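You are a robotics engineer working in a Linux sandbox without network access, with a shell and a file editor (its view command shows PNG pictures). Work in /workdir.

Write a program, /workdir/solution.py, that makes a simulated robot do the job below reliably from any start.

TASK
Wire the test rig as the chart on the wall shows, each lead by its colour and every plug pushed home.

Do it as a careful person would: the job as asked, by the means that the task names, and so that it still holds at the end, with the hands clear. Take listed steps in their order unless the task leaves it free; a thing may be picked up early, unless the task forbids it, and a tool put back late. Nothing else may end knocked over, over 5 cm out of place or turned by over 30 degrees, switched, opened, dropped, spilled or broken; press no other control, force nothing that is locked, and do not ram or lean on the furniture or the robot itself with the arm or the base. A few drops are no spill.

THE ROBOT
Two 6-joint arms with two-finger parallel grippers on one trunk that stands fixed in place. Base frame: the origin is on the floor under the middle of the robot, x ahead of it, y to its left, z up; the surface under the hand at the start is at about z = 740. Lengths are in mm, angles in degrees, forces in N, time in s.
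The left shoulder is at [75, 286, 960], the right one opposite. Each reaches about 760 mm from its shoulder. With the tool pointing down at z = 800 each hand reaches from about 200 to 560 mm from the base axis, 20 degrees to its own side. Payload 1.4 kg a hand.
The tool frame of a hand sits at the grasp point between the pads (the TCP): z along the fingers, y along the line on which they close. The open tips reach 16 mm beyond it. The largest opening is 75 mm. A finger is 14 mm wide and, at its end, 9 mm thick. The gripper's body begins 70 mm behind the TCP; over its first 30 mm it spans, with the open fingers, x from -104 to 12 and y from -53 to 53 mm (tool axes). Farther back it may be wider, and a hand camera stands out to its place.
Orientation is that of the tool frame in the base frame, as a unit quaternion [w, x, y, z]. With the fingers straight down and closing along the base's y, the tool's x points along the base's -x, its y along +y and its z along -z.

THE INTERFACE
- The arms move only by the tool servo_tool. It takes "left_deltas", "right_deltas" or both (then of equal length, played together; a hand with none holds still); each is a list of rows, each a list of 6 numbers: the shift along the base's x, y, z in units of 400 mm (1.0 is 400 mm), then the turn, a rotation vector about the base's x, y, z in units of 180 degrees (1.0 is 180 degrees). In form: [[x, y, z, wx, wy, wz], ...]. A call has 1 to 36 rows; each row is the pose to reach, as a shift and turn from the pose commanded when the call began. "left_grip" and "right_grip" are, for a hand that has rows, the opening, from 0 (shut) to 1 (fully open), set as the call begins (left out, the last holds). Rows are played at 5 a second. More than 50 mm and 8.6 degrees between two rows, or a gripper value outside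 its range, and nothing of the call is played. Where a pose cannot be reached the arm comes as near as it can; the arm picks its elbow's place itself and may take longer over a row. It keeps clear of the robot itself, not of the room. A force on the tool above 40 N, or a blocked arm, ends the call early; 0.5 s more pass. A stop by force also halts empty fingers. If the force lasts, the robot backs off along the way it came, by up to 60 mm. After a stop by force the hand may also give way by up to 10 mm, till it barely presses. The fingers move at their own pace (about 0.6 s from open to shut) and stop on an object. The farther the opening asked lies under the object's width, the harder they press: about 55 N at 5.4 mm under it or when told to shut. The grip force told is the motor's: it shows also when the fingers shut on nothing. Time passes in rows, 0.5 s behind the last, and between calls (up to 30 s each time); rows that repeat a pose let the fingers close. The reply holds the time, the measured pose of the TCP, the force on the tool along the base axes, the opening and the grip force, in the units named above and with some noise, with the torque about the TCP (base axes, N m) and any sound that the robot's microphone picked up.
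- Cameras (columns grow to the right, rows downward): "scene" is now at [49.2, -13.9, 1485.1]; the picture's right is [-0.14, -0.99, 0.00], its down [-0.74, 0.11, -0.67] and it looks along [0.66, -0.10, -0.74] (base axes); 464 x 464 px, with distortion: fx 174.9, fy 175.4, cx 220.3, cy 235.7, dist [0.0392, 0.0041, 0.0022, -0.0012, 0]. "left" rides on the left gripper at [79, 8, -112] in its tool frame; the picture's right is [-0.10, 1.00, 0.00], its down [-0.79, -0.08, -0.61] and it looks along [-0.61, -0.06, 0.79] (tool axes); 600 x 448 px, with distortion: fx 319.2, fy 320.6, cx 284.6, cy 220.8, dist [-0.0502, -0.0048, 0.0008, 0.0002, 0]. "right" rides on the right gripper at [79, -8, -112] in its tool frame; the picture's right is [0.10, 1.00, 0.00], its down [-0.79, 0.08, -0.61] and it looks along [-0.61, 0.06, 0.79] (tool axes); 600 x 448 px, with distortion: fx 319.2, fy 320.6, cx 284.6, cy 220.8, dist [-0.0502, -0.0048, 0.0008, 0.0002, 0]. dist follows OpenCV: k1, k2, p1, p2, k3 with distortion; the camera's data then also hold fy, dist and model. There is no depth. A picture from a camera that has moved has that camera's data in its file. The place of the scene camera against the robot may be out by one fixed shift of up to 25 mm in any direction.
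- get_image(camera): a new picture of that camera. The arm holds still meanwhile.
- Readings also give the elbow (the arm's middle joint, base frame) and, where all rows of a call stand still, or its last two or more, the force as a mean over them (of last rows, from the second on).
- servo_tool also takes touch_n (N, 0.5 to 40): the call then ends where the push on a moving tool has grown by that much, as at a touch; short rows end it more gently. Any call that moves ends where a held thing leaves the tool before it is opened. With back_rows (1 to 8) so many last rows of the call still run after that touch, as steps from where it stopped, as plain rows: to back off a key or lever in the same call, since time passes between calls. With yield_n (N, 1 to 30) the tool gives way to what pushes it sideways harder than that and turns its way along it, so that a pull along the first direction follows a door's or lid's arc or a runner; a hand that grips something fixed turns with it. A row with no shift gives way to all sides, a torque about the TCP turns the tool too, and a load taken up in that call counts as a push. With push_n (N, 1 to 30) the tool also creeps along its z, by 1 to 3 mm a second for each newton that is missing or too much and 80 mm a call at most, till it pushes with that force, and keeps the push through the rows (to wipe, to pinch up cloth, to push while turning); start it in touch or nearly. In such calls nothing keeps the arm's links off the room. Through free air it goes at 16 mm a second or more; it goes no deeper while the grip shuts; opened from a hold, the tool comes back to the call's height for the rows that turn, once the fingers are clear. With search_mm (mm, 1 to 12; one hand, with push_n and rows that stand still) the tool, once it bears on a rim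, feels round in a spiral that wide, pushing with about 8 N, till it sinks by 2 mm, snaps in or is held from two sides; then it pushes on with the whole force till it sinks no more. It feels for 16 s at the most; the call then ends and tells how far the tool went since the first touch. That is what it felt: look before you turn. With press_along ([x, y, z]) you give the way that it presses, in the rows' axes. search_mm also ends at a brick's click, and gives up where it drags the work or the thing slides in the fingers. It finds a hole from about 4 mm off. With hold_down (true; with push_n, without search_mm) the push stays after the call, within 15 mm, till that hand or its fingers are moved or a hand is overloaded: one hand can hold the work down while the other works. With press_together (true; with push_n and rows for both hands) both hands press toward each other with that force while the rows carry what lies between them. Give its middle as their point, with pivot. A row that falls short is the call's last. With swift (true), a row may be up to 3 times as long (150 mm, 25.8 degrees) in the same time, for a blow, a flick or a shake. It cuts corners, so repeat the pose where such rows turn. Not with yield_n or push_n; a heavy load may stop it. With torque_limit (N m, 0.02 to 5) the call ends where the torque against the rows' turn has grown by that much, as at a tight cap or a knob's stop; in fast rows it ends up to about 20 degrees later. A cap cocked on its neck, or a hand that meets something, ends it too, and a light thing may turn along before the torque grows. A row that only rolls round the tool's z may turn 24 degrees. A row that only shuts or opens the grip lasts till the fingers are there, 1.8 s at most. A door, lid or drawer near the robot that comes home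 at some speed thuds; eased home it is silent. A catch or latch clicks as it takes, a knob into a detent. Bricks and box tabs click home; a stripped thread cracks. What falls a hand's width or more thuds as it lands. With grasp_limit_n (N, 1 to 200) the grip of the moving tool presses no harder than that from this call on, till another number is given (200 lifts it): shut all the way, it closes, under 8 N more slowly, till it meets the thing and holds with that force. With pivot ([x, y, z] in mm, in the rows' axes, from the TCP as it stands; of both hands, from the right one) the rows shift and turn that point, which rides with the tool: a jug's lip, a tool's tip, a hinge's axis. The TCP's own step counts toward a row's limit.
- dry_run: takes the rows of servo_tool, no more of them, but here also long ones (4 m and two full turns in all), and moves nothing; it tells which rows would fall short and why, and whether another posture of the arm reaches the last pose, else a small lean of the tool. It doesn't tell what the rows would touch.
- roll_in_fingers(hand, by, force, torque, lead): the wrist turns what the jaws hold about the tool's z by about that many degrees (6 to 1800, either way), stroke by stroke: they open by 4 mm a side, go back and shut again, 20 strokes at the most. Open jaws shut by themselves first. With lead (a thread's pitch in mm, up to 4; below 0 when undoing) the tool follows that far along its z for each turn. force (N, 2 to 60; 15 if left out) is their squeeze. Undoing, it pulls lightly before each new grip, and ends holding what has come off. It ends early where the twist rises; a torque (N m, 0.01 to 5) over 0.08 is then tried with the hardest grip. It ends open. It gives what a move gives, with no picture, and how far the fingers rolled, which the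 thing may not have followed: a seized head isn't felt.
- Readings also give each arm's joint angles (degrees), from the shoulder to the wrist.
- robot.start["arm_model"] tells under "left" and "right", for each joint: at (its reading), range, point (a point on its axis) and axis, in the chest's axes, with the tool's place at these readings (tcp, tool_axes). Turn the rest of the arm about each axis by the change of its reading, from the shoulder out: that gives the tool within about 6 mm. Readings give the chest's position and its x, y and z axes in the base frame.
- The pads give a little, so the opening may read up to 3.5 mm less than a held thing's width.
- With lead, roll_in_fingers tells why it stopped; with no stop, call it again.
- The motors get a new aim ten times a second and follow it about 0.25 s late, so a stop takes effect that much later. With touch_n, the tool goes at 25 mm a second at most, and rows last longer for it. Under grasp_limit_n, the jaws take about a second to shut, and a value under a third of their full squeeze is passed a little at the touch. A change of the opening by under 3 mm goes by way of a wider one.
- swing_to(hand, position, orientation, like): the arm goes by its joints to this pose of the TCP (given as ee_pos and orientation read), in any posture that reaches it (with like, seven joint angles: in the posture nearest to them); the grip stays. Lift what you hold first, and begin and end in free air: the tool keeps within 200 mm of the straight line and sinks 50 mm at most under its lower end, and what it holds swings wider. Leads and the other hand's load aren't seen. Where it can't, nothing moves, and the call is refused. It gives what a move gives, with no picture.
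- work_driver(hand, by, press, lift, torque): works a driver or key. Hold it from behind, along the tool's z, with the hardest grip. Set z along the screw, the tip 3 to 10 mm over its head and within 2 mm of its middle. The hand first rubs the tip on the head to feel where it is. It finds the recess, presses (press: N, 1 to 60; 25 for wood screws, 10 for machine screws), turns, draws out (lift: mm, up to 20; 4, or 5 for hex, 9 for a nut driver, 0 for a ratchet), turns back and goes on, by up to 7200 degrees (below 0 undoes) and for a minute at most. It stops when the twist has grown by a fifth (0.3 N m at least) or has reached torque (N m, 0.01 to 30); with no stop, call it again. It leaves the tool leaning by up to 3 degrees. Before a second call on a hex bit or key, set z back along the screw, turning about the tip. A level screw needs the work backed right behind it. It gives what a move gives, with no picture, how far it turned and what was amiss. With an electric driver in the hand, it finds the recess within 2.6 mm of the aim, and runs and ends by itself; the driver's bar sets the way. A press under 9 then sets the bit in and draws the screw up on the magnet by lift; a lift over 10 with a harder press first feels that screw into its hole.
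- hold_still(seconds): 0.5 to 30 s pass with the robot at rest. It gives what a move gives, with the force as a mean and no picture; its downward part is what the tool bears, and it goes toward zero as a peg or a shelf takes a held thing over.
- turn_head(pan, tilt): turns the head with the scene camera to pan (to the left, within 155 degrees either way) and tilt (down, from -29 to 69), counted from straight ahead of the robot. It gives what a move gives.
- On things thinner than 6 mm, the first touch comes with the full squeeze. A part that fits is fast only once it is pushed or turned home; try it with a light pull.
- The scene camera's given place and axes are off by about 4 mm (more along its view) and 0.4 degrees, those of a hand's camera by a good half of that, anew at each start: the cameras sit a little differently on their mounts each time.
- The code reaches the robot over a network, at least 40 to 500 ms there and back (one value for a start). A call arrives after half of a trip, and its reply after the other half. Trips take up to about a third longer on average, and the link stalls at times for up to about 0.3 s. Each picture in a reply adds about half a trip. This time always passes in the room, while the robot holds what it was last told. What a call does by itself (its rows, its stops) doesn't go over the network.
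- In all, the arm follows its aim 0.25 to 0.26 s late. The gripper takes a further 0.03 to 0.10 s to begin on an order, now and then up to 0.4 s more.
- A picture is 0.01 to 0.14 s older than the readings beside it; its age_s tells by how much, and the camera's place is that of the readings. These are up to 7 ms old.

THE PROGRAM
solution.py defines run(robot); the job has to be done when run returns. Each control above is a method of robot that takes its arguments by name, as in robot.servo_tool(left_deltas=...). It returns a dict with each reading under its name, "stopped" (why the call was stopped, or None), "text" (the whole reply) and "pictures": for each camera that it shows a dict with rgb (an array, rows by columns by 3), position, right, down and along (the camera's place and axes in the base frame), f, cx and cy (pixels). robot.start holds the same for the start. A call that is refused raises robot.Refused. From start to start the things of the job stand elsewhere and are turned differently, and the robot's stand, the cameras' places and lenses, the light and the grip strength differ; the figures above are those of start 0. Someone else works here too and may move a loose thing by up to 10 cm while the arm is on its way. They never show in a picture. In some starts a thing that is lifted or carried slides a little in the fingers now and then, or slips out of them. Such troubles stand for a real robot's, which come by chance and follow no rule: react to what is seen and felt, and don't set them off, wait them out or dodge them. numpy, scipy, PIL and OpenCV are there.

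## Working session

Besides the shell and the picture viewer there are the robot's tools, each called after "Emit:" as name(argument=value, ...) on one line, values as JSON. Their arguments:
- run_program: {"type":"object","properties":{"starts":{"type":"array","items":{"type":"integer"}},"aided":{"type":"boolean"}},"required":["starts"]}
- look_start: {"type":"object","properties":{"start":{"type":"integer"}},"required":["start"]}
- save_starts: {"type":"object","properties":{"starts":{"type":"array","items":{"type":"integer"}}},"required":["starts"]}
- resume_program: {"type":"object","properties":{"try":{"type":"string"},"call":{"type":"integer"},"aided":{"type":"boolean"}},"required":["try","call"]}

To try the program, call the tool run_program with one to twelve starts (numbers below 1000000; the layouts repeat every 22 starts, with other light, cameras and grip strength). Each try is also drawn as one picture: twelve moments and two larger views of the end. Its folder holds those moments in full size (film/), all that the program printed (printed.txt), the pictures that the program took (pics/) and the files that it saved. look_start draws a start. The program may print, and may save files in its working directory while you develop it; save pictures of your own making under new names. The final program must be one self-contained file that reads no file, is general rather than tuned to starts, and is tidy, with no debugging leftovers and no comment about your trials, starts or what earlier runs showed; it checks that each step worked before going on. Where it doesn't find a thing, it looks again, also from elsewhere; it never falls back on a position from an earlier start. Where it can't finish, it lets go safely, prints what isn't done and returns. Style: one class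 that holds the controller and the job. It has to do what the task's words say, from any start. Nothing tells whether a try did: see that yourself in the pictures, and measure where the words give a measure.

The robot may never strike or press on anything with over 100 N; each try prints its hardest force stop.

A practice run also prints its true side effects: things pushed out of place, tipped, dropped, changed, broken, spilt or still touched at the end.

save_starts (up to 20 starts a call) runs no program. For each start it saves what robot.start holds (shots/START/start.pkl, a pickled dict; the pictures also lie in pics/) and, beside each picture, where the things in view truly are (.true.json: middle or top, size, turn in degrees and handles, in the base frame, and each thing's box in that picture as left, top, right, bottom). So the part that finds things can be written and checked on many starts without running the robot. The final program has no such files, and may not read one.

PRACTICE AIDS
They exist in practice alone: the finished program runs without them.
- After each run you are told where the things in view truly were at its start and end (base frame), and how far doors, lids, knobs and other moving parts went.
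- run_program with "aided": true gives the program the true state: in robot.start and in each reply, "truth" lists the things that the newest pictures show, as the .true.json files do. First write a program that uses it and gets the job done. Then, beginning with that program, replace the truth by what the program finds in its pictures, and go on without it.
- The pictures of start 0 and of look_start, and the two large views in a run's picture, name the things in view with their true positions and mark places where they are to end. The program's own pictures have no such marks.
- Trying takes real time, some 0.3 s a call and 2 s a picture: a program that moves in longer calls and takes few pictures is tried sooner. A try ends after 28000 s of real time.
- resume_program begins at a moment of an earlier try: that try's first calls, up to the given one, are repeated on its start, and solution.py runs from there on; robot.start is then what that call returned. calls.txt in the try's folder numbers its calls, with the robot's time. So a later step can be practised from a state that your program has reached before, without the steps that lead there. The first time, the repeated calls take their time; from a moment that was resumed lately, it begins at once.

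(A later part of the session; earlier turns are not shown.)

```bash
            (left, top), (right, bottom) = low - room, low + size + room
            if min(left, top) < 0 or right > padded.shape[1] or bottom > padded.shape[0]:
                continue
            scores = cv2.matchTemplate(padded[top:bottom, left:right], template, cv2.TM_CCORR)
            _, score, _, at = cv2.minMaxLoc(scores)
            if score > best[0]:
                best = (score, pose(np.r_[(np.array(at) - room) / scale, 0]) @ place)
        return best

    def spot_plugs(self, view, colour, kind):
        """The plugs of one colour that lie on the mat in this picture, best first."""
        level = MAT_Z + HALF_HEIGHT
        likeness = self.likeness(view, colour)
        for socket in self.plugged:
            self.fill(likeness, self.pixels(view, carry(self.home(socket), self.plug_bounds(socket[2]))), 0)
        thick = cv2.distanceTransform((likeness > 0.5).astype(np.uint8), cv2.DIST_L2, 5)
        rows, columns = np.nonzero((thick > 2) & (thick >= cv2.dilate(thick, np.ones((9, 9), np.uint8))))
        if len(rows) == 0:
            return []
        points = self.on_plane(view, np.c_[columns, rows], 2, level)
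        radius = thick[rows, columns] * carry(inverse(view.camera), points)[:, 2] / view.lens[0, 0]
        on_mat = (points[:, 0] < -14) & (points[:, 0] > -480) & (np.abs(points[:, 1]) < 530)
        found, tried = [], []
        for i in np.argsort(-radius):
            if not (on_mat[i] and 4.0 < radius[i] < 14) or len(tried) > 5 \
                    or any(np.linalg.norm(points[i] - other) < 12 for other in tried):
                continue
            tried.append(points[i])
            places = [inverse(view.camera) @ pose(points[i], (0, 0, yaw)) for yaw in range(0, 360, 12)]
            score, place = self.match_plug(view, likeness, kind, places, 9.0)
            if score < 0.5:
                continue
            place = view.camera @ place
            place[:3, 3] = self.on_plane(view, self.pixels(view, place[:3, 3]), 2, level)[0]
            place = inverse(view.camera) @ place
            fit = self.fit(view, place, lambda p: self.plug_edges(view, kind, p), place,
                           np.diag(np.array([5, 5, 1.5, 1.0, 2.0, 10]) ** 2), (4, 3, 2, 2), 0.7)
            place = view.camera @ fit.place
            if all(np.linalg.norm(place[:3, 3] - other.place[:3, 3]) > 12 for other in found):
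                found.append(SimpleNamespace(place=place, score=score + 0.3 * fit.share, fit=fit))
        return sorted(found, key=lambda plug: -plug.score)
E
cat > dev.py <<'E'


# ---- dev harness
import pickle as _pk, time as _time
class Rec:
    def __init__(s,robot): s._r=robot; s.start=robot.start; s.Refused=robot.Refused; s.log=[('start',{},robot.start)]
    def __getattr__(s,n):
        f=getattr(s._r,n)
        def g(**k):
            r=f(**k); s.log.append((n,k,r)); return r
        return g
    def save(s):
        out=[]
        for n,k,r in s.log:
            r=dict(r); r['pictures']={c:dict(p,rgb=cv2.imencode('.png',np.ascontiguousarray(p['rgb']))[1].tobytes()) for c,p in r.get('pictures',{}).items()}
            out.append((n,k,r))
        _pk.dump(out,open('rec.pkl','wb'))
def f1(v,n=1): return '['+' '.join(f'{x:.{n}f}' for x in np.ravel(v))+']'
E
cat > job1.py <<'E'

def run(robot):
    rec=Rec(robot); w=RigWiring(rec)
    try:
        w.state[:4]=(-530,80,-778,0)
        for a in w.arms.values(): w.park(a)
        w.find_rig_from_head(); print('base',f1(w.state[:4]))
        for h,a in w.arms.items():
            s=SIDE[h]
            w.go(a,tool_pose((-200,170*s,200),0,0),speed=200.); v=w.look(a); print(h,'mount',w.calibrate_mount(a,v),f1(difference(a.mount,a.told_mount)))
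            w.go(a,tool_pose((-150,40*s,150),0,40),speed=200.,opening=0); v=w.look(a); print('rig',w.find_rig_from_hand(a,v),v.rig.share,v.rig.count,f1(w.state[:4]),f1(w.offset(a)))
            if h=='left':
                w.go(a,tool_pose((-150,0,300),0,70),speed=200.); v=w.look(a)
            for p,l in (((-130,200,200),0),((-260,200,220),-10),((-130,40,200),0)):
                w.go(a,tool_pose((p[0],p[1]*s,p[2]),0,l),speed=200.); v=w.look(a); print('  track',w.track_rig(a,v),round(v.rig.share,2),v.rig.count,f1(v.rig.change))
            w.park(a)
    except Trouble as e: print('TROUBLE',e)
    finally: rec.save()
E
cat part1.py dev.py job1.py > solution.py; python3 - <<'E'
import pickle, numpy as np, time
import solution as S
class R: pass
for s in (0,5,11,19):
    r=R(); r.start=pickle.load(open(f'shots/{s}/start.pkl','rb')); w=S.RigWiring(r); w.state[:4]=(-530,80,-778,0)
    for h,a in w.arms.items():
        print(h,a.axes[0],a.axes[5], w.posture(a,S.tool_pose((-200,170*S.SIDE[h],200),60,35)).round(0), w.posture(a,S.tool_pose((-150,0,300),0,70)))
        v=w.make_view(r.start['pictures'][h],w.tool(a)@a.mount); print(w.calibrate_mount(a,v),S.f1(S.difference(a.mount,a.told_mount)))
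E
```

```text
Traceback (most recent call last):
  File "<stdin>", line 7, in <module>
AttributeError: 'NoneType' object has no attribute 'round'
```

```bash
cd /workdir && ls && wc -l part1.py dev.py job1.py && cat part1.py
```

```text
an1.py
an2.py
armfit.py
ba.py
ba2.py
ba3.py
base.py
col.py
dev.py
fcal.py
fing.py
job1.py
kin.py
mos.py
part1.py
pics
runs
shots
solution.py
start0
tmp
tools.py
  735 part1.py
   18 dev.py
   18 job1.py
  771 total
"""Wire the test rig as its wall chart shows.

All planning is done in the rig's frame: the origin is the middle socket of
the hub, x points into the rig, y to the left and z up (mm and degrees).
The hand cameras measure the rig, the plugs and the fingers by fitting edge
models, and these fits keep a model of the arms' reading errors up to date.
"""
import itertools
from types import SimpleNamespace

import cv2
import numpy as np
from scipy.spatial.transform import Rotation

SIDE = {"left": 1, "right": -1}

# The rig, from left to right as on the chart: name, y and kind of each socket.
PORTS = [("POWER", 120.0, "barrel"), ("A", 80.0, "square"), ("B", 40.0, "square"),
         ("C", 0.0, "square"), ("D", -40.0, "square"), ("USB", -80.0, "usb"),
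         ("SOUND", -120.0, "jack")]
DEVICES = [("BATTERY", 372.0, "barrel"), ("JOYSTICK", 290.3, "square"),
           ("SONAR", 208.5, "square"), ("SERVO", -208.5, "square"),
           ("CAMERA", -290.3, "usb"), ("SPEAKER", -372.0, "jack")]
HUB_FACE = (147.4, -33.4, 31.7)       # half width, lower edge, upper edge
DEVICE_FACE = (34.4, -34.7, 32.1)
RIG_DEPTH = 69.8
MAT_Z = -38.0

# Plugs. A plug's frame sits in the middle of its body, with x toward the tip.
KINDS = {"square": SimpleNamespace(hole=(12.4, 8.9), tip=13.0, width=17.0, round=False),
         "usb": SimpleNamespace(hole=(12.8, 5.3), tip=9.0, width=17.0, round=False),
         "barrel": SimpleNamespace(hole=(6.1, 6.1), tip=10.0, width=13.0, round=True),
         "jack": SimpleNamespace(hole=(4.1, 4.1), tip=14.0, width=13.0, round=True)}
HALF_LENGTH = 13.0
HALF_HEIGHT = 6.5
SLEEVE = 10.0

# Colours as log(red / green) and log(blue / green), counted from the mat's.
TINTS = {"red": (1.6, -0.07), "yellow": (0.45, -1.8), "green": (-0.92, -0.65),
         "blue": (-0.54, 1.04), "purple": (0.72, 1.15), "white": (0.18, 0.17)}

# The outline of a finger in the tool frame, y counted from its inner face.
FINGER_BACK = [(6.0, 2.9, 13.2), (6.7, 7.6, -14.8), (7.5, 19.4, -44.8)]
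FINGER_FRONT = [(-6.0, 0.0, 12.8), (-23.5, 0.7, -4.6), (-45.0, 2.6, -25.2)]
FINGER_END = [(6.0, 0.7, 14.7), (6.0, 1.8, 14.7)]
HEEL = np.array([6.0, 0.0, 14.7])     # the lowest point of a leaning hand
LEAN = 35.0                           # keeps the flared fingers off the rig
FULL_OPENING = 75.0

# The arms: joints that move, their stiffness (N m / rad), and how far (degrees)
# a command has to lead each of them to overcome its friction.
JOINTS = [0, 1, 3, 4, 5, 6]
STIFFNESS = np.array([80.0, 80.0, 80.0, 10.0, 10.0, 10.0])
FRICTION = np.array([0.28, 0.8, 0.62, 0.35, 0.3, 0.4])


class Trouble(Exception):
    """A step did not work out."""


def pose(shift=(0, 0, 0), turn=(0, 0, 0)):
    """The 4x4 pose with this position and rotation vector."""
    result = np.eye(4)
    result[:3, :3] = Rotation.from_rotvec(np.asarray(turn, float), degrees=True).as_matrix()
    result[:3, 3] = shift
    return result


def tool_pose(position, yaw=0.0, lean=0.0):
    """A hand that points down, leans its fingers ahead and is turned by yaw."""
    return pose(position, (0, 0, yaw)) @ pose(turn=(0, 180 - lean, 0))


def difference(to, start):
    """The shift and rotation vector that lead from one pose to another."""
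    turn = Rotation.from_matrix(to[:3, :3] @ start[:3, :3].T).as_rotvec(degrees=True)
    return np.r_[to[:3, 3] - start[:3, 3], turn]


def carry(frame, points):
    """Points given in a frame, expressed in that frame's parent."""
    return np.asarray(points, float) @ frame[:3, :3].T + frame[:3, 3]


def rigid(axes, position):
    """The pose nearest to these slightly noisy axes (columns)."""
    left, _, right = np.linalg.svd(axes)
    result = pose(position)
    result[:3, :3] = left @ right
    return result


def edge(start, end, count, bright=(0, 0, 0)):
    """Samples of a straight edge: point, direction, and its brighter side if known."""
    start, end = np.asarray(start, float), np.asarray(end, float)
    points = start + np.outer((np.arange(count) + 0.5) / count, end - start)
    along = (end - start) / np.linalg.norm(end - start)
    return np.hstack([points, np.tile(np.r_[along, bright], (count, 1))])


def ramp(value, low, high):
    """0 at low and beyond, 1 at high and beyond."""
    return np.clip((value - low) / (high - low), 0.0, 1.0)


inverse = np.linalg.inv


class RigWiring:
    """The controller and the job."""

    def __init__(self, robot):
        self.robot = robot
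        self.reply = robot.start
        # The robot's base in the rig's frame (x, y, z, yaw), then for each arm the
        # lasting and the passing part of its joints' reading errors.
        self.state = np.zeros(28)
        self.doubt = np.diag(np.r_[[25.0, 25.0, 6.0, 3.0],
                                   np.tile([1.5, 1.5, 1.5, 2.0, 2.0, 2.5] + [0.25] * 6, 2)] ** 2)
        self.arms = {hand: self.make_arm(hand, 4 + 12 * i) for i, hand in enumerate(SIDE)}
        self.rig_edges = self.make_rig_edges()
        self.plugged = {}
        self.loose = {}

    # ------------------------------------------------------------ kinematics

    def make_arm(self, hand, first):
        start = self.robot.start
        model = start["arm_model"][hand]
        chest = rigid(np.array(start["chest axes"], float).T, start["chest position"])
        axes = np.array(model["axis"], float)[JOINTS] @ chest[:3, :3].T
        at = np.array(model["at"], float)[JOINTS]
        arm = SimpleNamespace(
            hand=hand, at=at, q=at, aim=at, seen_at=at,
            limits=np.array(model["range"], float)[JOINTS].T,
            points=carry(chest, np.array(model["point"])[JOINTS]),
            axes=axes / np.linalg.norm(axes, axis=1, keepdims=True),
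            tool=chest @ rigid(np.array(model["tool_axes"], float).T, model["tcp"]),
            lasting=slice(first, first + 6), passing=slice(first + 6, first + 12),
            lead={1: FRICTION.copy(), -1: -FRICTION},
            opening=start[hand + "_grip_width"], held=None)
        arm.command = arm.tool
        arm.told_mount = inverse(self.read_tool(hand)) @ self.read_camera(start["pictures"][hand])
        arm.mount = arm.told_mount
        return arm

    def read_tool(self, hand):
        w, x, y, z = self.reply[hand + "_orientation"]
        return rigid(Rotation.from_quat([x, y, z, w]).as_matrix(), self.reply[hand + "_ee_pos"])

    @staticmethod
    def read_camera(picture):
        axes = np.array([picture["right"], picture["down"], picture["along"]], float).T
        return rigid(axes, picture["position"])

    @staticmethod
    def forward(arm, q):
        """The tool's pose in the base frame, and its change per degree of each joint."""
        turns = Rotation.from_rotvec(arm.axes * (q - arm.at)[:, None], degrees=True).as_matrix()
        turn, shift, axes, points = np.eye(3), np.zeros(3), [], []
        for step, axis, point in zip(turns, arm.axes, arm.points):
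            axes.append(turn @ axis)
            points.append(turn @ point + shift)
            shift = shift + turn @ (point - step @ point)
            turn = turn @ step
        tool = np.eye(4)
        tool[:3, :3], tool[:3, 3] = turn, shift
        tool = tool @ arm.tool
        sweep = np.radians(np.cross(axes, tool[:3, 3] - np.array(points)))
        return tool, np.vstack([sweep.T, np.transpose(axes)])

    def solve(self, arm, goal, q, margin=0.0):
        """Joint angles near q for a pose in the base frame, and by how much they miss it."""
        weight = np.array([1, 1, 1, 3, 3, 3.0])
        low, high = arm.limits[0] + margin, arm.limits[1] - margin
        for _ in range(30):
            tool, jacobian = self.forward(arm, q)
            miss = difference(goal, tool) * weight
            if np.linalg.norm(miss) < 0.02:
                break
            jacobian = jacobian * weight[:, None]
            step = np.linalg.solve(jacobian.T @ jacobian + 0.02 * np.eye(6), jacobian.T @ miss)
            q = np.clip(q + step * min(1.0, 20.0 / np.abs(step).max()), low, high)
        return q, np.linalg.norm(miss)

    def base(self):
        return pose(self.state[:3], (0, 0, self.state[3]))

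    def offset(self, arm):
        return self.state[arm.lasting] + self.state[arm.passing]

    def tool(self, arm):
        """Where the tool truly is, in the rig's frame."""
        return self.base() @ self.forward(arm, arm.q + self.offset(arm))[0]

    def posture(self, arm, goal, margin=4.0):
        """The joint readings at which the tool is truly at the goal; None if out of reach."""
        goal = inverse(self.base()) @ goal
        dx, dy = goal[:2, 3] - arm.points[0, :2]
        bearing = np.degrees(np.arctan2(dy, dx))
        yaw = np.degrees(np.arctan2(-goal[0, 1], goal[1, 1]))
        twist = (yaw - bearing + 180) % 360 - 180
        guess = np.array([bearing * arm.axes[0, 2], 30, 100, 30, 90,
                          np.clip(twist, -110, 110) * SIDE[arm.hand]])
        q, miss = self.solve(arm, goal, guess, margin)
        return q - self.offset(arm) if miss < 0.5 else None

    def sensitivity(self, arm):
        """How the tool's true pose depends on the state."""
        base = self.base()
        tool, jacobian = self.forward(arm, arm.q + self.offset(arm))
        result = np.zeros((6, len(self.state)))
        result[:3, :3] = np.eye(3)
        result[:3, 3] = np.radians(np.cross([0, 0, 1], base[:3, :3] @ tool[:3, 3]))
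        result[5, 3] = 1.0
        jacobian = np.kron(np.eye(2), base[:3, :3]) @ jacobian
        result[:, arm.lasting] = result[:, arm.passing] = jacobian
        return result

    def age_errors(self, arm):
        """The passing errors fade as the arm moves on from where they were measured."""
        keep = np.ones(len(self.state))
        keep[arm.passing] = 0.9 * np.exp(-np.linalg.norm(arm.q - arm.seen_at) / 60.0)
        self.state *= keep
        self.doubt = self.doubt * np.outer(keep, keep) + np.diag(0.25 ** 2 * (1 - keep ** 2))
        arm.seen_at = arm.q

    def learn(self, sensitivity, change, doubt_after):
        """Take a measured correction of some function of the state into the state."""
        before = sensitivity @ self.doubt @ sensitivity.T
        gain = self.doubt @ sensitivity.T @ inverse(before)
        self.state += gain @ change
        self.doubt -= gain @ (before - doubt_after) @ gain.T
        self.doubt = (self.doubt + self.doubt.T) / 2

    # ---------------------------------------------------------------- motion

    def play(self, arm, aims, opening=None):
        """Command a series of joint angles, one row each."""
        poses, last = [], arm.aim
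        for aim in aims:
            span = difference(self.forward(arm, aim)[0], self.forward(arm, last)[0])
            count = int(max(np.linalg.norm(span[:3]) / 44, np.linalg.norm(span[3:]) / 7.5)) + 1
            poses += [self.forward(arm, last + (aim - last) * (i + 1) / count)[0]
                      for i in range(count)]
            last = aim
        for first in range(0, len(poses), 36):
            part = poses[first:first + 36]
            rows = [(difference(p, arm.command) / np.repeat([400.0, 180.0], 3)).tolist()
                    for p in part]
            call = {arm.hand + "_deltas": rows}
            if opening is not None and first == 0:
                call[arm.hand + "_grip"] = opening / FULL_OPENING
            self.reply = self.robot.servo_tool(**call)
            arm.command, arm.aim = part[-1], last
            self.take_readings(arm)
            if self.reply["stopped"]:
                self.regain(arm)
                raise Trouble("the arm was stopped: %s" % self.reply["stopped"])

    def take_readings(self, arm):
        angles = np.array(self.reply[arm.hand + "_joint angles"], float)[JOINTS]
        arm.q = self.solve(arm, self.read_tool(arm.hand), angles)[0]
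        arm.opening = self.reply[arm.hand + "_grip_width"]

    def regain(self, arm):
        """After a stop the robot is commanded to where it stands."""
        arm.command, arm.aim = self.read_tool(arm.hand), arm.q

    def path(self, arm, start, end, speed):
        """Joint angles that ease the tool along a straight line between two postures."""
        first, last = self.forward(arm, start)[0], self.forward(arm, end)[0]
        span = difference(last, first)
        seconds = max(np.linalg.norm(span[:3]) / speed, np.abs(end - start).max() / (speed / 5))
        count = int(5 * seconds) + 2
        result = []
        for t in np.arange(1, count + 1) / count:
            share = t * t * (3 - 2 * t)
            q = start + (end - start) * share
            goal = self.forward(arm, q)[0]
            goal[:3, 3] = first[:3, 3] + span[:3] * share
            straight, miss = self.solve(arm, goal, q, 2.0)
            result.append(straight if miss < 1 and np.abs(straight - q).max() < 30 else q)
        return result

    def drive(self, arm, postures, speed=150.0, opening=None, rest=2):
        """Go through these postures, leading each joint by just its friction."""
        aims, start, lead = [], arm.q, arm.aim - arm.q
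        for end in postures:
            before, way = start, np.sign(end - start) * (np.abs(end - start) > 0.04)
            lead = np.where(way > 0, arm.lead[1], np.where(
                way < 0, arm.lead[-1], np.clip(lead, arm.lead[-1], arm.lead[1])))
            aims += [q + lead for q in self.path(arm, start, end, speed)]
            start = end
        self.play(arm, aims + aims[-1:] * rest, opening)
        return before, way

    def go(self, arm, *goals, speed=150.0, opening=None):
        """Move the tool through free air along these poses."""
        postures = [self.posture(arm, goal) for goal in goals]
        if any(q is None for q in postures):
            raise Trouble("a pose is out of reach")
        before, way = self.drive(arm, postures, speed, opening)
        slid = (arm.q - before) * way > 0.1
        for sign in (1, -1):
            error = np.clip(arm.aim - arm.q - arm.lead[sign], -FRICTION, FRICTION)
            stuck = (way == sign) & ~slid & (error * sign >= -0.02)
            change = np.where((way == sign) & slid, error, 0.0)
            change += np.where(stuck, 0.5 * (postures[-1] - arm.q).clip(-0.5, 0.5), 0.0)
            arm.lead[sign] += change
            arm.lead[-sign] += 0.5 * change

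    def settle(self, arm, goal, tolerance, speed=60.0):
        """Go to a pose and correct until the readings agree with it."""
        for _ in range(4):
            self.go(arm, goal, speed=speed)
            miss = difference(goal, self.tool(arm))
            if np.linalg.norm(miss[:3]) < tolerance and np.linalg.norm(miss[3:]) < 1.0:
                break

    def press(self, arm, goal, force, rows=4):
        """Stay at a pose and exert a force (N, rig's axes) by straining the soft joints."""
< truncated lines 351-507 >
...ess(self, view, colour):
        """How much each pixel looks like this colour, from 0 to 1."""
        tint, wanted = self.tints(view), np.array(TINTS[colour], np.float32)
        if colour == "white":
            tint = cv2.GaussianBlur(tint, (0, 0), 0.8)
            mat = ((np.linalg.norm(tint[..., :2], axis=2) < 0.15) & (tint[..., :2].sum(2) < 0.14)) * view.free
            mat = mat.astype(np.float32)
            near = cv2.GaussianBlur(tint * mat[..., None], (0, 0), 14)
            tint = tint - near / (cv2.GaussianBlur(mat, (0, 0), 14)[..., None] + 1e-3)
            grey = ramp(np.linalg.norm(tint[..., :2] - wanted, axis=2), 0.3, 0.18)
            return grey * ramp(tint[..., :2].sum(2) + 0.3 * tint[..., 2], 0.12, 0.26) \
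                * ramp(tint[..., 2], -0.45, -0.15) * view.free
        part = tint[..., :2] @ wanted / (wanted @ wanted)
        stray = np.linalg.norm(tint[..., :2] - part[..., None] * wanted, axis=2) / np.linalg.norm(wanted)
        return ramp(part, 0.25, 0.5) * ramp(stray / np.maximum(part, 0.2), 0.5, 0.3) * view.free

    # ------------------------------------------------------- finding the rig

    @staticmethod
    def make_rig_edges():
        edges = []
        for _, y, kind in PORTS + DEVICES:
            w, h = np.array(KINDS[kind].hole) / 2
            if KINDS[kind].round:
                for angle in np.radians(np.arange(0, 360, 30)):
                    c, s = np.cos(angle), np.sin(angle)
                    edges.append([[0, y + w * c, w * s, 0, -s, c, 0, c, s]])
                continue
            for sign in (1, -1):
                edges.append(edge((0, y - w + 1, sign * h), (0, y + w - 1, sign * h), 5, (0, 0, sign)))
                edges.append(edge((0, y + sign * w, 1 - h), (0, y + sign * w, h - 1), 4, (0, sign, 0)))
        for y, (w, low, high) in [(0.0, HUB_FACE)] + [(y, DEVICE_FACE) for _, y, _ in DEVICES]:
            count = int(w / 4)
            edges.append(edge((0, y - w + 4, high), (0, y + w - 4, high), count, (0, 0, 1)))
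            edges.append(edge((0, y - w + 4, low), (0, y + w - 4, low), count, (0, 0, -1 if y else 1)))
            for sign in (1, -1):
                edges.append(edge((1, y + sign * w, low + 4), (1, y + sign * w, high - 4), 6))
        w, _, high = HUB_FACE
        edges.append(edge((RIG_DEPTH, 5 - w, high + 1), (RIG_DEPTH, w - 5, high + 1), 30, (-1, 0, 0)))
        return np.vstack(edges)

    def match_rig(self, view, grid, face, motions):
        """Match the rig's colours on a plane through it, for each of some motions of the rig.

        grid holds points on that plane, 3 mm apart, and face tells which of them
        lie in the row of boxes. Gives the score and the best motion, shift included.
        """
        tint = self.tints(view)
        white = ramp(tint[..., 2], 0.1, 0.5) * ramp(np.linalg.norm(tint[..., :2] - 0.18, axis=2), 0.3, 0.15)
        dark = ramp(tint[..., 2], -0.15, -0.5)
        layers = np.dstack([white, self.likeness(view, "blue"), self.likeness(view, "red"), dark])
        layers = (layers * view.free[..., None]).astype(np.float32)
        y = grid[..., 1]
        boxes = {name: face & (np.abs(y - at) < DEVICE_FACE[0]) for name, at, _ in DEVICES}
        rest = boxes["BATTERY"] | boxes["JOYSTICK"] | boxes["CAMERA"] | boxes["SPEAKER"]
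        parts = (face & (np.abs(y) < HUB_FACE[0]), boxes["SONAR"], boxes["SERVO"], rest)
        near = [cv2.dilate(part.astype(np.uint8), np.ones((11, 11), np.uint8)) for part in parts]
        template = np.dstack([2.0 * part - around for part, around in zip(parts, near)]) * (1, 2, 2, 0.4)
        rows, columns = np.nonzero(np.any(template, axis=2))
        corner = rows.min(), columns.min()
        template = template[corner[0]:rows.max() + 1, corner[1]:columns.max() + 1].astype(np.float32)
        best = (-np.inf, None)
        for motion in motions:
            flat = self.sample(layers, self.pixels(view, carry(motion, grid)))
            _, score, _, (column, row) = cv2.minMaxLoc(cv2.matchTemplate(flat, template, cv2.TM_CCORR))
            if score > best[0]:
                best = (score, motion @ pose(grid[row, column] - grid[corner]))
        return best[0] / template[template > 0].sum(), best[1]

    def find_rig_from_head(self):
        """Place the robot roughly in the rig's frame, from the tops of the rig's boxes."""
        x, y = np.meshgrid(np.arange(-240, 320, 3.0), np.arange(-750, 750, 3.0))
        grid = np.dstack([x, y, np.full_like(x, HUB_FACE[2])])
        turns = [pose(turn=(0, 0, yaw)) for yaw in np.arange(-15, 15.1, 1.5)]
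        for pan, tilt in ((0, 55), (-10, 45), (12, 50)):
            self.robot.turn_head(pan=pan, tilt=tilt)
            picture = self.robot.get_image(camera="scene")["pictures"]["scene"]
            view = self.make_view(picture, self.base() @ self.read_camera(picture))
            score, motion = self.match_rig(view, grid, (x > -12) & (x < RIG_DEPTH), turns)
            if score > 0.3:
                base = inverse(motion) @ self.base()
                self.state[:4] = difference(base, np.eye(4))[[0, 1, 2, 5]]
                return
        raise Trouble("the rig was not found")

    def find_rig_from_hand(self, arm, view):
        """A wide search for the rig in a hand's picture, for an arm whose errors are unknown."""
        z, y = np.meshgrid(np.arange(-130, 130, 3.0), np.arange(-520, 520, 3.0))
        grid = np.dstack([np.zeros_like(y), y, z])
        motions = [pose((x, 0, 0), (roll, 0, yaw)) for x in (-30, -15, 0, 15, 30)
                   for roll in np.arange(-7.5, 8, 2.5) for yaw in np.arange(-8, 9, 4)]
        score, motion = self.match_rig(view, grid, np.abs(z) < 33, motions)
        if score < 0.3:
            return False
        marks = np.array([(0, y, z) for y in (-200, -70, 70, 200) for z in (-30, 30)], float)
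        wanted = self.pixels(view, carry(motion, marks)).ravel()
        for _ in range(3):
            tool, sensitivity = self.tool(arm), self.sensitivity(arm)

            def marks_at(change):
                moved = pose(tool[:3, 3] + change[:3], change[3:]) @ pose(-tool[:3, 3]) @ tool
                return self.project(view, carry(inverse(moved @ arm.mount), marks)).ravel()

            now = marks_at(np.zeros(6))
            jacobian = np.transpose([marks_at(0.1 * step) - now for step in np.eye(6)]) * 10 @ sensitivity
            spread = jacobian @ self.doubt @ jacobian.T + 9 * np.eye(len(now))
            self.state += self.doubt @ jacobian.T @ np.linalg.solve(spread, wanted - now)
        view.camera = self.tool(arm) @ arm.mount
        return self.track_rig(arm, view, (8, 6, 4, 3, 2, 2))

    def track_rig(self, arm, view, reaches=(6, 4, 2, 2)):
        """Measure the rig in a hand's picture and correct the model of the arm by it."""
        clear = SimpleNamespace(**vars(view))
        clear.free = view.free.copy()
        plugs = [(self.home(socket), socket[2]) for socket in self.plugged]
        if arm.held:
            plugs.append((self.tool(arm) @ arm.held.place, arm.held.kind))
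        for place, kind in plugs:
            self.fill(clear.free, self.pixels(view, carry(place, self.plug_bounds(kind))), 0)
        place = inverse(view.camera)
        sensitivity = self.sensitivity(arm)
        fit = self.fit(clear, place, lambda _: self.rig_edges, place @ pose(self.tool(arm)[:3, 3]),
                       sensitivity @ self.doubt @ sensitivity.T, reaches)
        view.rig = fit
        if fit.count < 30 or fit.share < 0.5:
            return False
        self.learn(sensitivity, -fit.change, fit.doubt)
        view.camera = self.tool(arm) @ arm.mount
        return True

    def calibrate_mount(self, arm, view):
        """Find how the camera sits on its hand, from the outline of the open fingers."""
        edges = []
        for sign in (1, -1):
            for line, outward, count in ((FINGER_BACK, (0, sign, 0), 12), (FINGER_END, (0, 0, 1), 4),
                                         (FINGER_FRONT, (0, -sign, 0), 8)):
                line = (np.array(line) + (0, arm.opening / 2, 0)) * (1, sign, 1)
                edges += [edge(a, b, count, outward) for a, b in zip(line, line[1:])]
        view.free[:] = 1
        fit = self.fit(view, inverse(arm.told_mount), lambda _: np.vstack(edges), np.eye(4),
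                       np.diag(np.repeat([3.0, 0.25], 3) ** 2), (14, 10, 6, 3, 2), 0.5)
        if fit.share > 0.7:
            arm.mount = inverse(fit.place)
        return fit.share > 0.7

    # ----------------------------------------------------- finding the plugs

    @staticmethod
    def home(socket, gap=0.0):
        """The pose of a plug in this socket, or drawn out of it by gap."""
        return pose((-HALF_LENGTH - gap, socket[1], 0))

    @staticmethod
    def section(kind, grow=0.0):
        """The corners (y, z) of the cross-section of a plug's body."""
        if KINDS[kind].round:
            angles = np.radians(np.arange(0, 360, 15))
            return (HALF_HEIGHT + grow) * np.c_[np.cos(angles), np.sin(angles)]
        half = np.array([KINDS[kind].width / 2, HALF_HEIGHT]) + grow - 0.25
        return half * [(1, -1), (1, 1), (-1, 1), (-1, -1)]

    def plug_body(self, kind, grow=0.0):
        return np.array([(sign * (HALF_LENGTH + grow), y, z)
                         for sign in (1, -1) for y, z in self.section(kind, grow)])

    @staticmethod
    def plug_sleeve(grow=0.0):
        angles = np.radians(np.arange(0, 360, 30))
        return np.array([(x, (r + grow) * np.cos(a), (r + grow) * np.sin(a)) for a in angles
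                         for x, r in ((-HALF_LENGTH, 4.0), (-HALF_LENGTH - SLEEVE - grow, 2.6))])

    def plug_bounds(self, kind):
        return np.vstack([self.plug_body(kind, 1.5), self.plug_sleeve(1.5)])

    def plug_edges(self, view, kind, place):
        """The edges of a plug's body that a camera sees when the plug has this pose."""
        eye, corners, length = inverse(place)[:3, 3], self.section(kind), HALF_LENGTH - 0.25
        following = np.roll(corners, -1, 0)
        facing = ((eye[1:] - corners) * (following - corners)[:, ::-1] * (1, -1)).sum(1) > 0
        smooth, edges = KINDS[kind].round, []
        for i, (a, b) in enumerate(zip(corners, following)):
            if (facing[i] != facing[i - 1]) or (facing[i] and not smooth):
                edges.append(edge((1 - length, *a), (length - 1, *a), 8))
            inset = 0.0 if smooth else 0.08 * (b - a)
            for x in (length, -length):
                if facing[i] or eye[0] / x > 1:
                    edges.append(edge((x, *(a + inset)), (x, *(b - inset)), 1 if smooth else 8))
        edges = np.vstack(edges)
        if eye[0] > 0:
            return edges
        sleeve = cv2.convexHull(self.project(view, carry(place, self.plug_sleeve(0.7))).astype(np.float32))
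        pixels = self.project(view, carry(place, edges[:, :3])).tolist()
        return edges[[cv2.pointPolygonTest(sleeve, pixel, False) < 0 for pixel in pixels]]

    def match_plug(self, view, likeness, kind, places, slack):
        """Which of these poses (camera's frame), shifted across the view, fits a colour's patch."""
        best = (-1.0, None)
        padded = cv2.copyMakeBorder(likeness.astype(np.float32), *[300] * 4, cv2.BORDER_CONSTANT)
        for place in places:
            scale = view.lens[0, 0] / place[2, 3]
            tail = [(x - HALF_LENGTH - SLEEVE, y, z) for x, y, z in itertools.product((0, -5), (-2, 2), (-2, 2))]
            tip = list(itertools.product((HALF_LENGTH, HALF_LENGTH + 9), (-6, 6), (-3, 3)))
            shapes = [self.project(view, carry(place, points)) + 300 for points in (
                self.plug_body(kind), self.plug_sleeve(), tail, self.plug_body(kind, 4.0),
                self.plug_sleeve(4.0), tip)]
            low = np.vstack(shapes).min(0).astype(int)
            size = np.vstack(shapes).max(0).astype(int) - low + 2
            masks = [np.zeros(size[::-1], np.float32) for _ in shapes]
            for mask, shape in zip(masks, shapes):
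                self.fill(mask, shape - low)
            body, sleeve, tail, around, around_sleeve, tip = masks
            inside = np.maximum.reduce([body, sleeve, tail])
            outside = np.maximum(around, around_sleeve) * (1 - inside) * (1 - tip)
            stem = inside - body
            template = (body / body.sum() * 0.8 + stem / max(stem.sum(), 1) * 0.2 - outside / outside.sum())
            room = int(slack * scale) + 1
            (left, top), (right, bottom) = low - room, low + size + room
            if min(left, top) < 0 or right > padded.shape[1] or bottom > padded.shape[0]:
                continue
            scores = cv2.matchTemplate(padded[top:bottom, left:right], template, cv2.TM_CCORR)
            _, score, _, at = cv2.minMaxLoc(scores)
            if score > best[0]:
                best = (score, pose(np.r_[(np.array(at) - room) / scale, 0]) @ place)
        return best

    def spot_plugs(self, view, colour, kind):
        """The plugs of one colour that lie on the mat in this picture, best first."""
        level = MAT_Z + HALF_HEIGHT
        likeness = self.likeness(view, colour)
        for socket in self.plugged:
            self.fill(likeness, self.pixels(view, carry(self.home(socket), self.plug_bounds(socket[2]))), 0)
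        thick = cv2.distanceTransform((likeness > 0.5).astype(np.uint8), cv2.DIST_L2, 5)
        rows, columns = np.nonzero((thick > 2) & (thick >= cv2.dilate(thick, np.ones((9, 9), np.uint8))))
        if len(rows) == 0:
            return []
        points = self.on_plane(view, np.c_[columns, rows], 2, level)
        radius = thick[rows, columns] * carry(inverse(view.camera), points)[:, 2] / view.lens[0, 0]
        on_mat = (points[:, 0] < -14) & (points[:, 0] > -480) & (np.abs(points[:, 1]) < 530)
        found, tried = [], []
        for i in np.argsort(-radius):
            if not (on_mat[i] and 4.0 < radius[i] < 14) or len(tried) > 5 \
                    or any(np.linalg.norm(points[i] - other) < 12 for other in tried):
                continue
            tried.append(points[i])
            places = [inverse(view.camera) @ pose(points[i], (0, 0, yaw)) for yaw in range(0, 360, 12)]
            score, place = self.match_plug(view, likeness, kind, places, 9.0)
            if score < 0.5:
                continue
            place = view.camera @ place
            place[:3, 3] = self.on_plane(view, self.pixels(view, place[:3, 3]), 2, level)[0]
            place = inverse(view.camera) @ place
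            fit = self.fit(view, place, lambda p: self.plug_edges(view, kind, p), place,
                           np.diag(np.array([5, 5, 1.5, 1.0, 2.0, 10]) ** 2), (4, 3, 2, 2), 0.7)
            place = view.camera @ fit.place
            if all(np.linalg.norm(place[:3, 3] - other.place[:3, 3]) > 12 for other in found):
                found.append(SimpleNamespace(place=place, score=score + 0.3 * fit.share, fit=fit))
        return sorted(found, key=lambda plug: -plug.score)
```

```bash
cd /workdir && cat dev.py job1.py tools.py
```

```text
# ---- dev harness
import pickle as _pk, time as _time
class Rec:
    def __init__(s,robot): s._r=robot; s.start=robot.start; s.Refused=robot.Refused; s.log=[('start',{},robot.start)]
    def __getattr__(s,n):
        f=getattr(s._r,n)
        def g(**k):
            r=f(**k); s.log.append((n,k,r)); return r
        return g
    def save(s):
        out=[]
        for n,k,r in s.log:
            r=dict(r); r['pictures']={c:dict(p,rgb=cv2.imencode('.png',np.ascontiguousarray(p['rgb']))[1].tobytes()) for c,p in r.get('pictures',{}).items()}
            out.append((n,k,r))
        _pk.dump(out,open('rec.pkl','wb'))
def f1(v,n=1): return '['+' '.join(f'{x:.{n}f}' for x in np.ravel(v))+']'

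def run(robot):
    rec=Rec(robot); w=RigWiring(rec)
    try:
        w.state[:4]=(-530,80,-778,0)
        for a in w.arms.values(): w.park(a)
        w.find_rig_from_head(); print('base',f1(w.state[:4]))
        for h,a in w.arms.items():
            s=SIDE[h]
            w.go(a,tool_pose((-200,170*s,200),0,0),speed=200.); v=w.look(a); print(h,'mount',w.calibrate_mount(a,v),f1(difference(a.mount,a.told_mount)))
            w.go(a,tool_pose((-150,40*s,150),0,40),speed=200.,opening=0); v=w.look(a); print('rig',w.find_rig_from_hand(a,v),v.rig.share,v.rig.count,f1(w.state[:4]),f1(w.offset(a)))
            if h=='left':
                w.go(a,tool_pose((-150,0,300),0,70),speed=200.); v=w.look(a)
            for p,l in (((-130,200,200),0),((-260,200,220),-10),((-130,40,200),0)):
                w.go(a,tool_pose((p[0],p[1]*s,p[2]),0,l),speed=200.); v=w.look(a); print('  track',w.track_rig(a,v),round(v.rig.share,2),v.rig.count,f1(v.rig.change))
            w.park(a)
    except Trouble as e: print('TROUBLE',e)
    finally: rec.save()
import cv2, numpy as np, pickle, json
def mont(ims, cols, scale=1):
    h=max(i.shape[0] for i in ims); w=max(i.shape[1] for i in ims)
    rows=(len(ims)+cols-1)//cols
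    M=np.zeros((rows*h,cols*w,3),np.uint8)
    for k,i in enumerate(ims):
        if i.ndim==2: i=np.dstack([i]*3)
        M[k//cols*h:k//cols*h+i.shape[0],k%cols*w:k%cols*w+i.shape[1]]=i
    if scale!=1: M=cv2.resize(M,None,fx=scale,fy=scale,interpolation=cv2.INTER_CUBIC if scale>1 else cv2.INTER_AREA)
    return M
import glob
def shots(run):
    return [pickle.load(open(f,'rb')) for f in sorted(glob.glob(f'/workdir/runs/{run}/shot_*.pkl'))]
def up(d,flip=True):
    im=d['pictures'][d['cam']]['rgb'][:,:,::-1]
    return np.ascontiguousarray(im[::-1,::-1] if flip and d['cam']!='scene' else im)
from scipy.spatial.transform import Rotation as Rot
class Cam:
    def __init__(s,p):
        s.rgb=p['rgb']; s.p=np.array(p['position'],float)
        R=np.array([p['right'],p['down'],p['along']],float).T
        U,_,V=np.linalg.svd(R); s.R=U@V
        s.K=np.array([[p['f'],0,p['cx']],[0,p['fy'],p['cy']],[0,0,1]]); s.d=np.array(p['dist'],float)
    def proj(s,P,R=None,p=None):
        R=s.R if R is None else R; p=s.p if p is None else p
        c=(np.asarray(P,float)-p)@R
        z=np.maximum(c[...,2],1e-3); x=c[...,0]/z; y=c[...,1]/z
        r2=np.minimum(x*x+y*y,4); k1,k2,p1,p2,k3=s.d
        g=1+k1*r2+k2*r2*r2
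        return np.stack([s.K[0,0]*(x*g+2*p1*x*y+p2*(r2+2*x*x))+s.K[0,2],s.K[1,1]*(y*g+p1*(r2+2*y*y)+2*p2*x*y)+s.K[1,2]],-1)
    def ray(s,uv):
        uv=np.asarray(uv,float).reshape(-1,1,2)
        n=cv2.undistortPoints(uv,s.K,s.d).reshape(-1,2)
        return np.c_[n,np.ones(len(n))]@s.R.T
    def hit(s,uv,axis,val):
        r=s.ray(uv); return s.p+r*((val-s.p[axis])/r[:,axis])[:,None]
    def warp(s,P):
        uv=s.proj(P).astype(np.float32)
        return cv2.remap(s.rgb,uv[...,0],uv[...,1],cv2.INTER_CUBIC)
def cam(d): return Cam(d['pictures'][d['cam']])
def gam(a,g=0.55): return (255*(np.asarray(a)/255.)**g).astype(np.uint8)
def quat(q): return Rot.from_quat([q[1],q[2],q[3],q[0]]).as_matrix()
def mount(h):
    s=1 if h=='left' else -1
    d=pickle.load(open('/workdir/shots/0/start.pkl','rb')); c=Cam(d['pictures'][h])
    R=quat(d[h+'_orientation']); return R.T@c.R, R.T@(c.p-np.array(d[h+'_ee_pos']))
MOUNT={h:mount(h) for h in('left','right')}
def grip_mask(c,h,w,grow=5):
    R,p=MOUNT[h]; m=np.zeros(c.rgb.shape[:2],np.uint8)
    parts=[[(x,y,z) for x in(-100,12) for y in(-40,40) for z in(-100,-70)]]
    for s in(1,-1):
        a=[(6,0,14),(6,2.5,14),(-6,0,14),(-6,2.5,14),(6,1,-10),(6,7,-10),(-28,1,-10),(-28,7,-10)]
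        b=a[4:]+[(8,2.5,-70),(8,22,-70),(8,21,-52),(-90,3,-50),(-90,21,-50),(-90,22,-70),(-90,3,-70)]
        parts+=[[(x,s*(y+w/2),z) for x,y,z in q] for q in(a,b)]
    for q in parts:
        uv=c.proj(np.array(q,float),R,p)
        cv2.fillConvexPoly(m,cv2.convexHull(np.round(uv).astype(np.int32)),1)
    return cv2.dilate(m,np.ones((2*grow+1,)*2,np.uint8))>0 if grow else m>0
```

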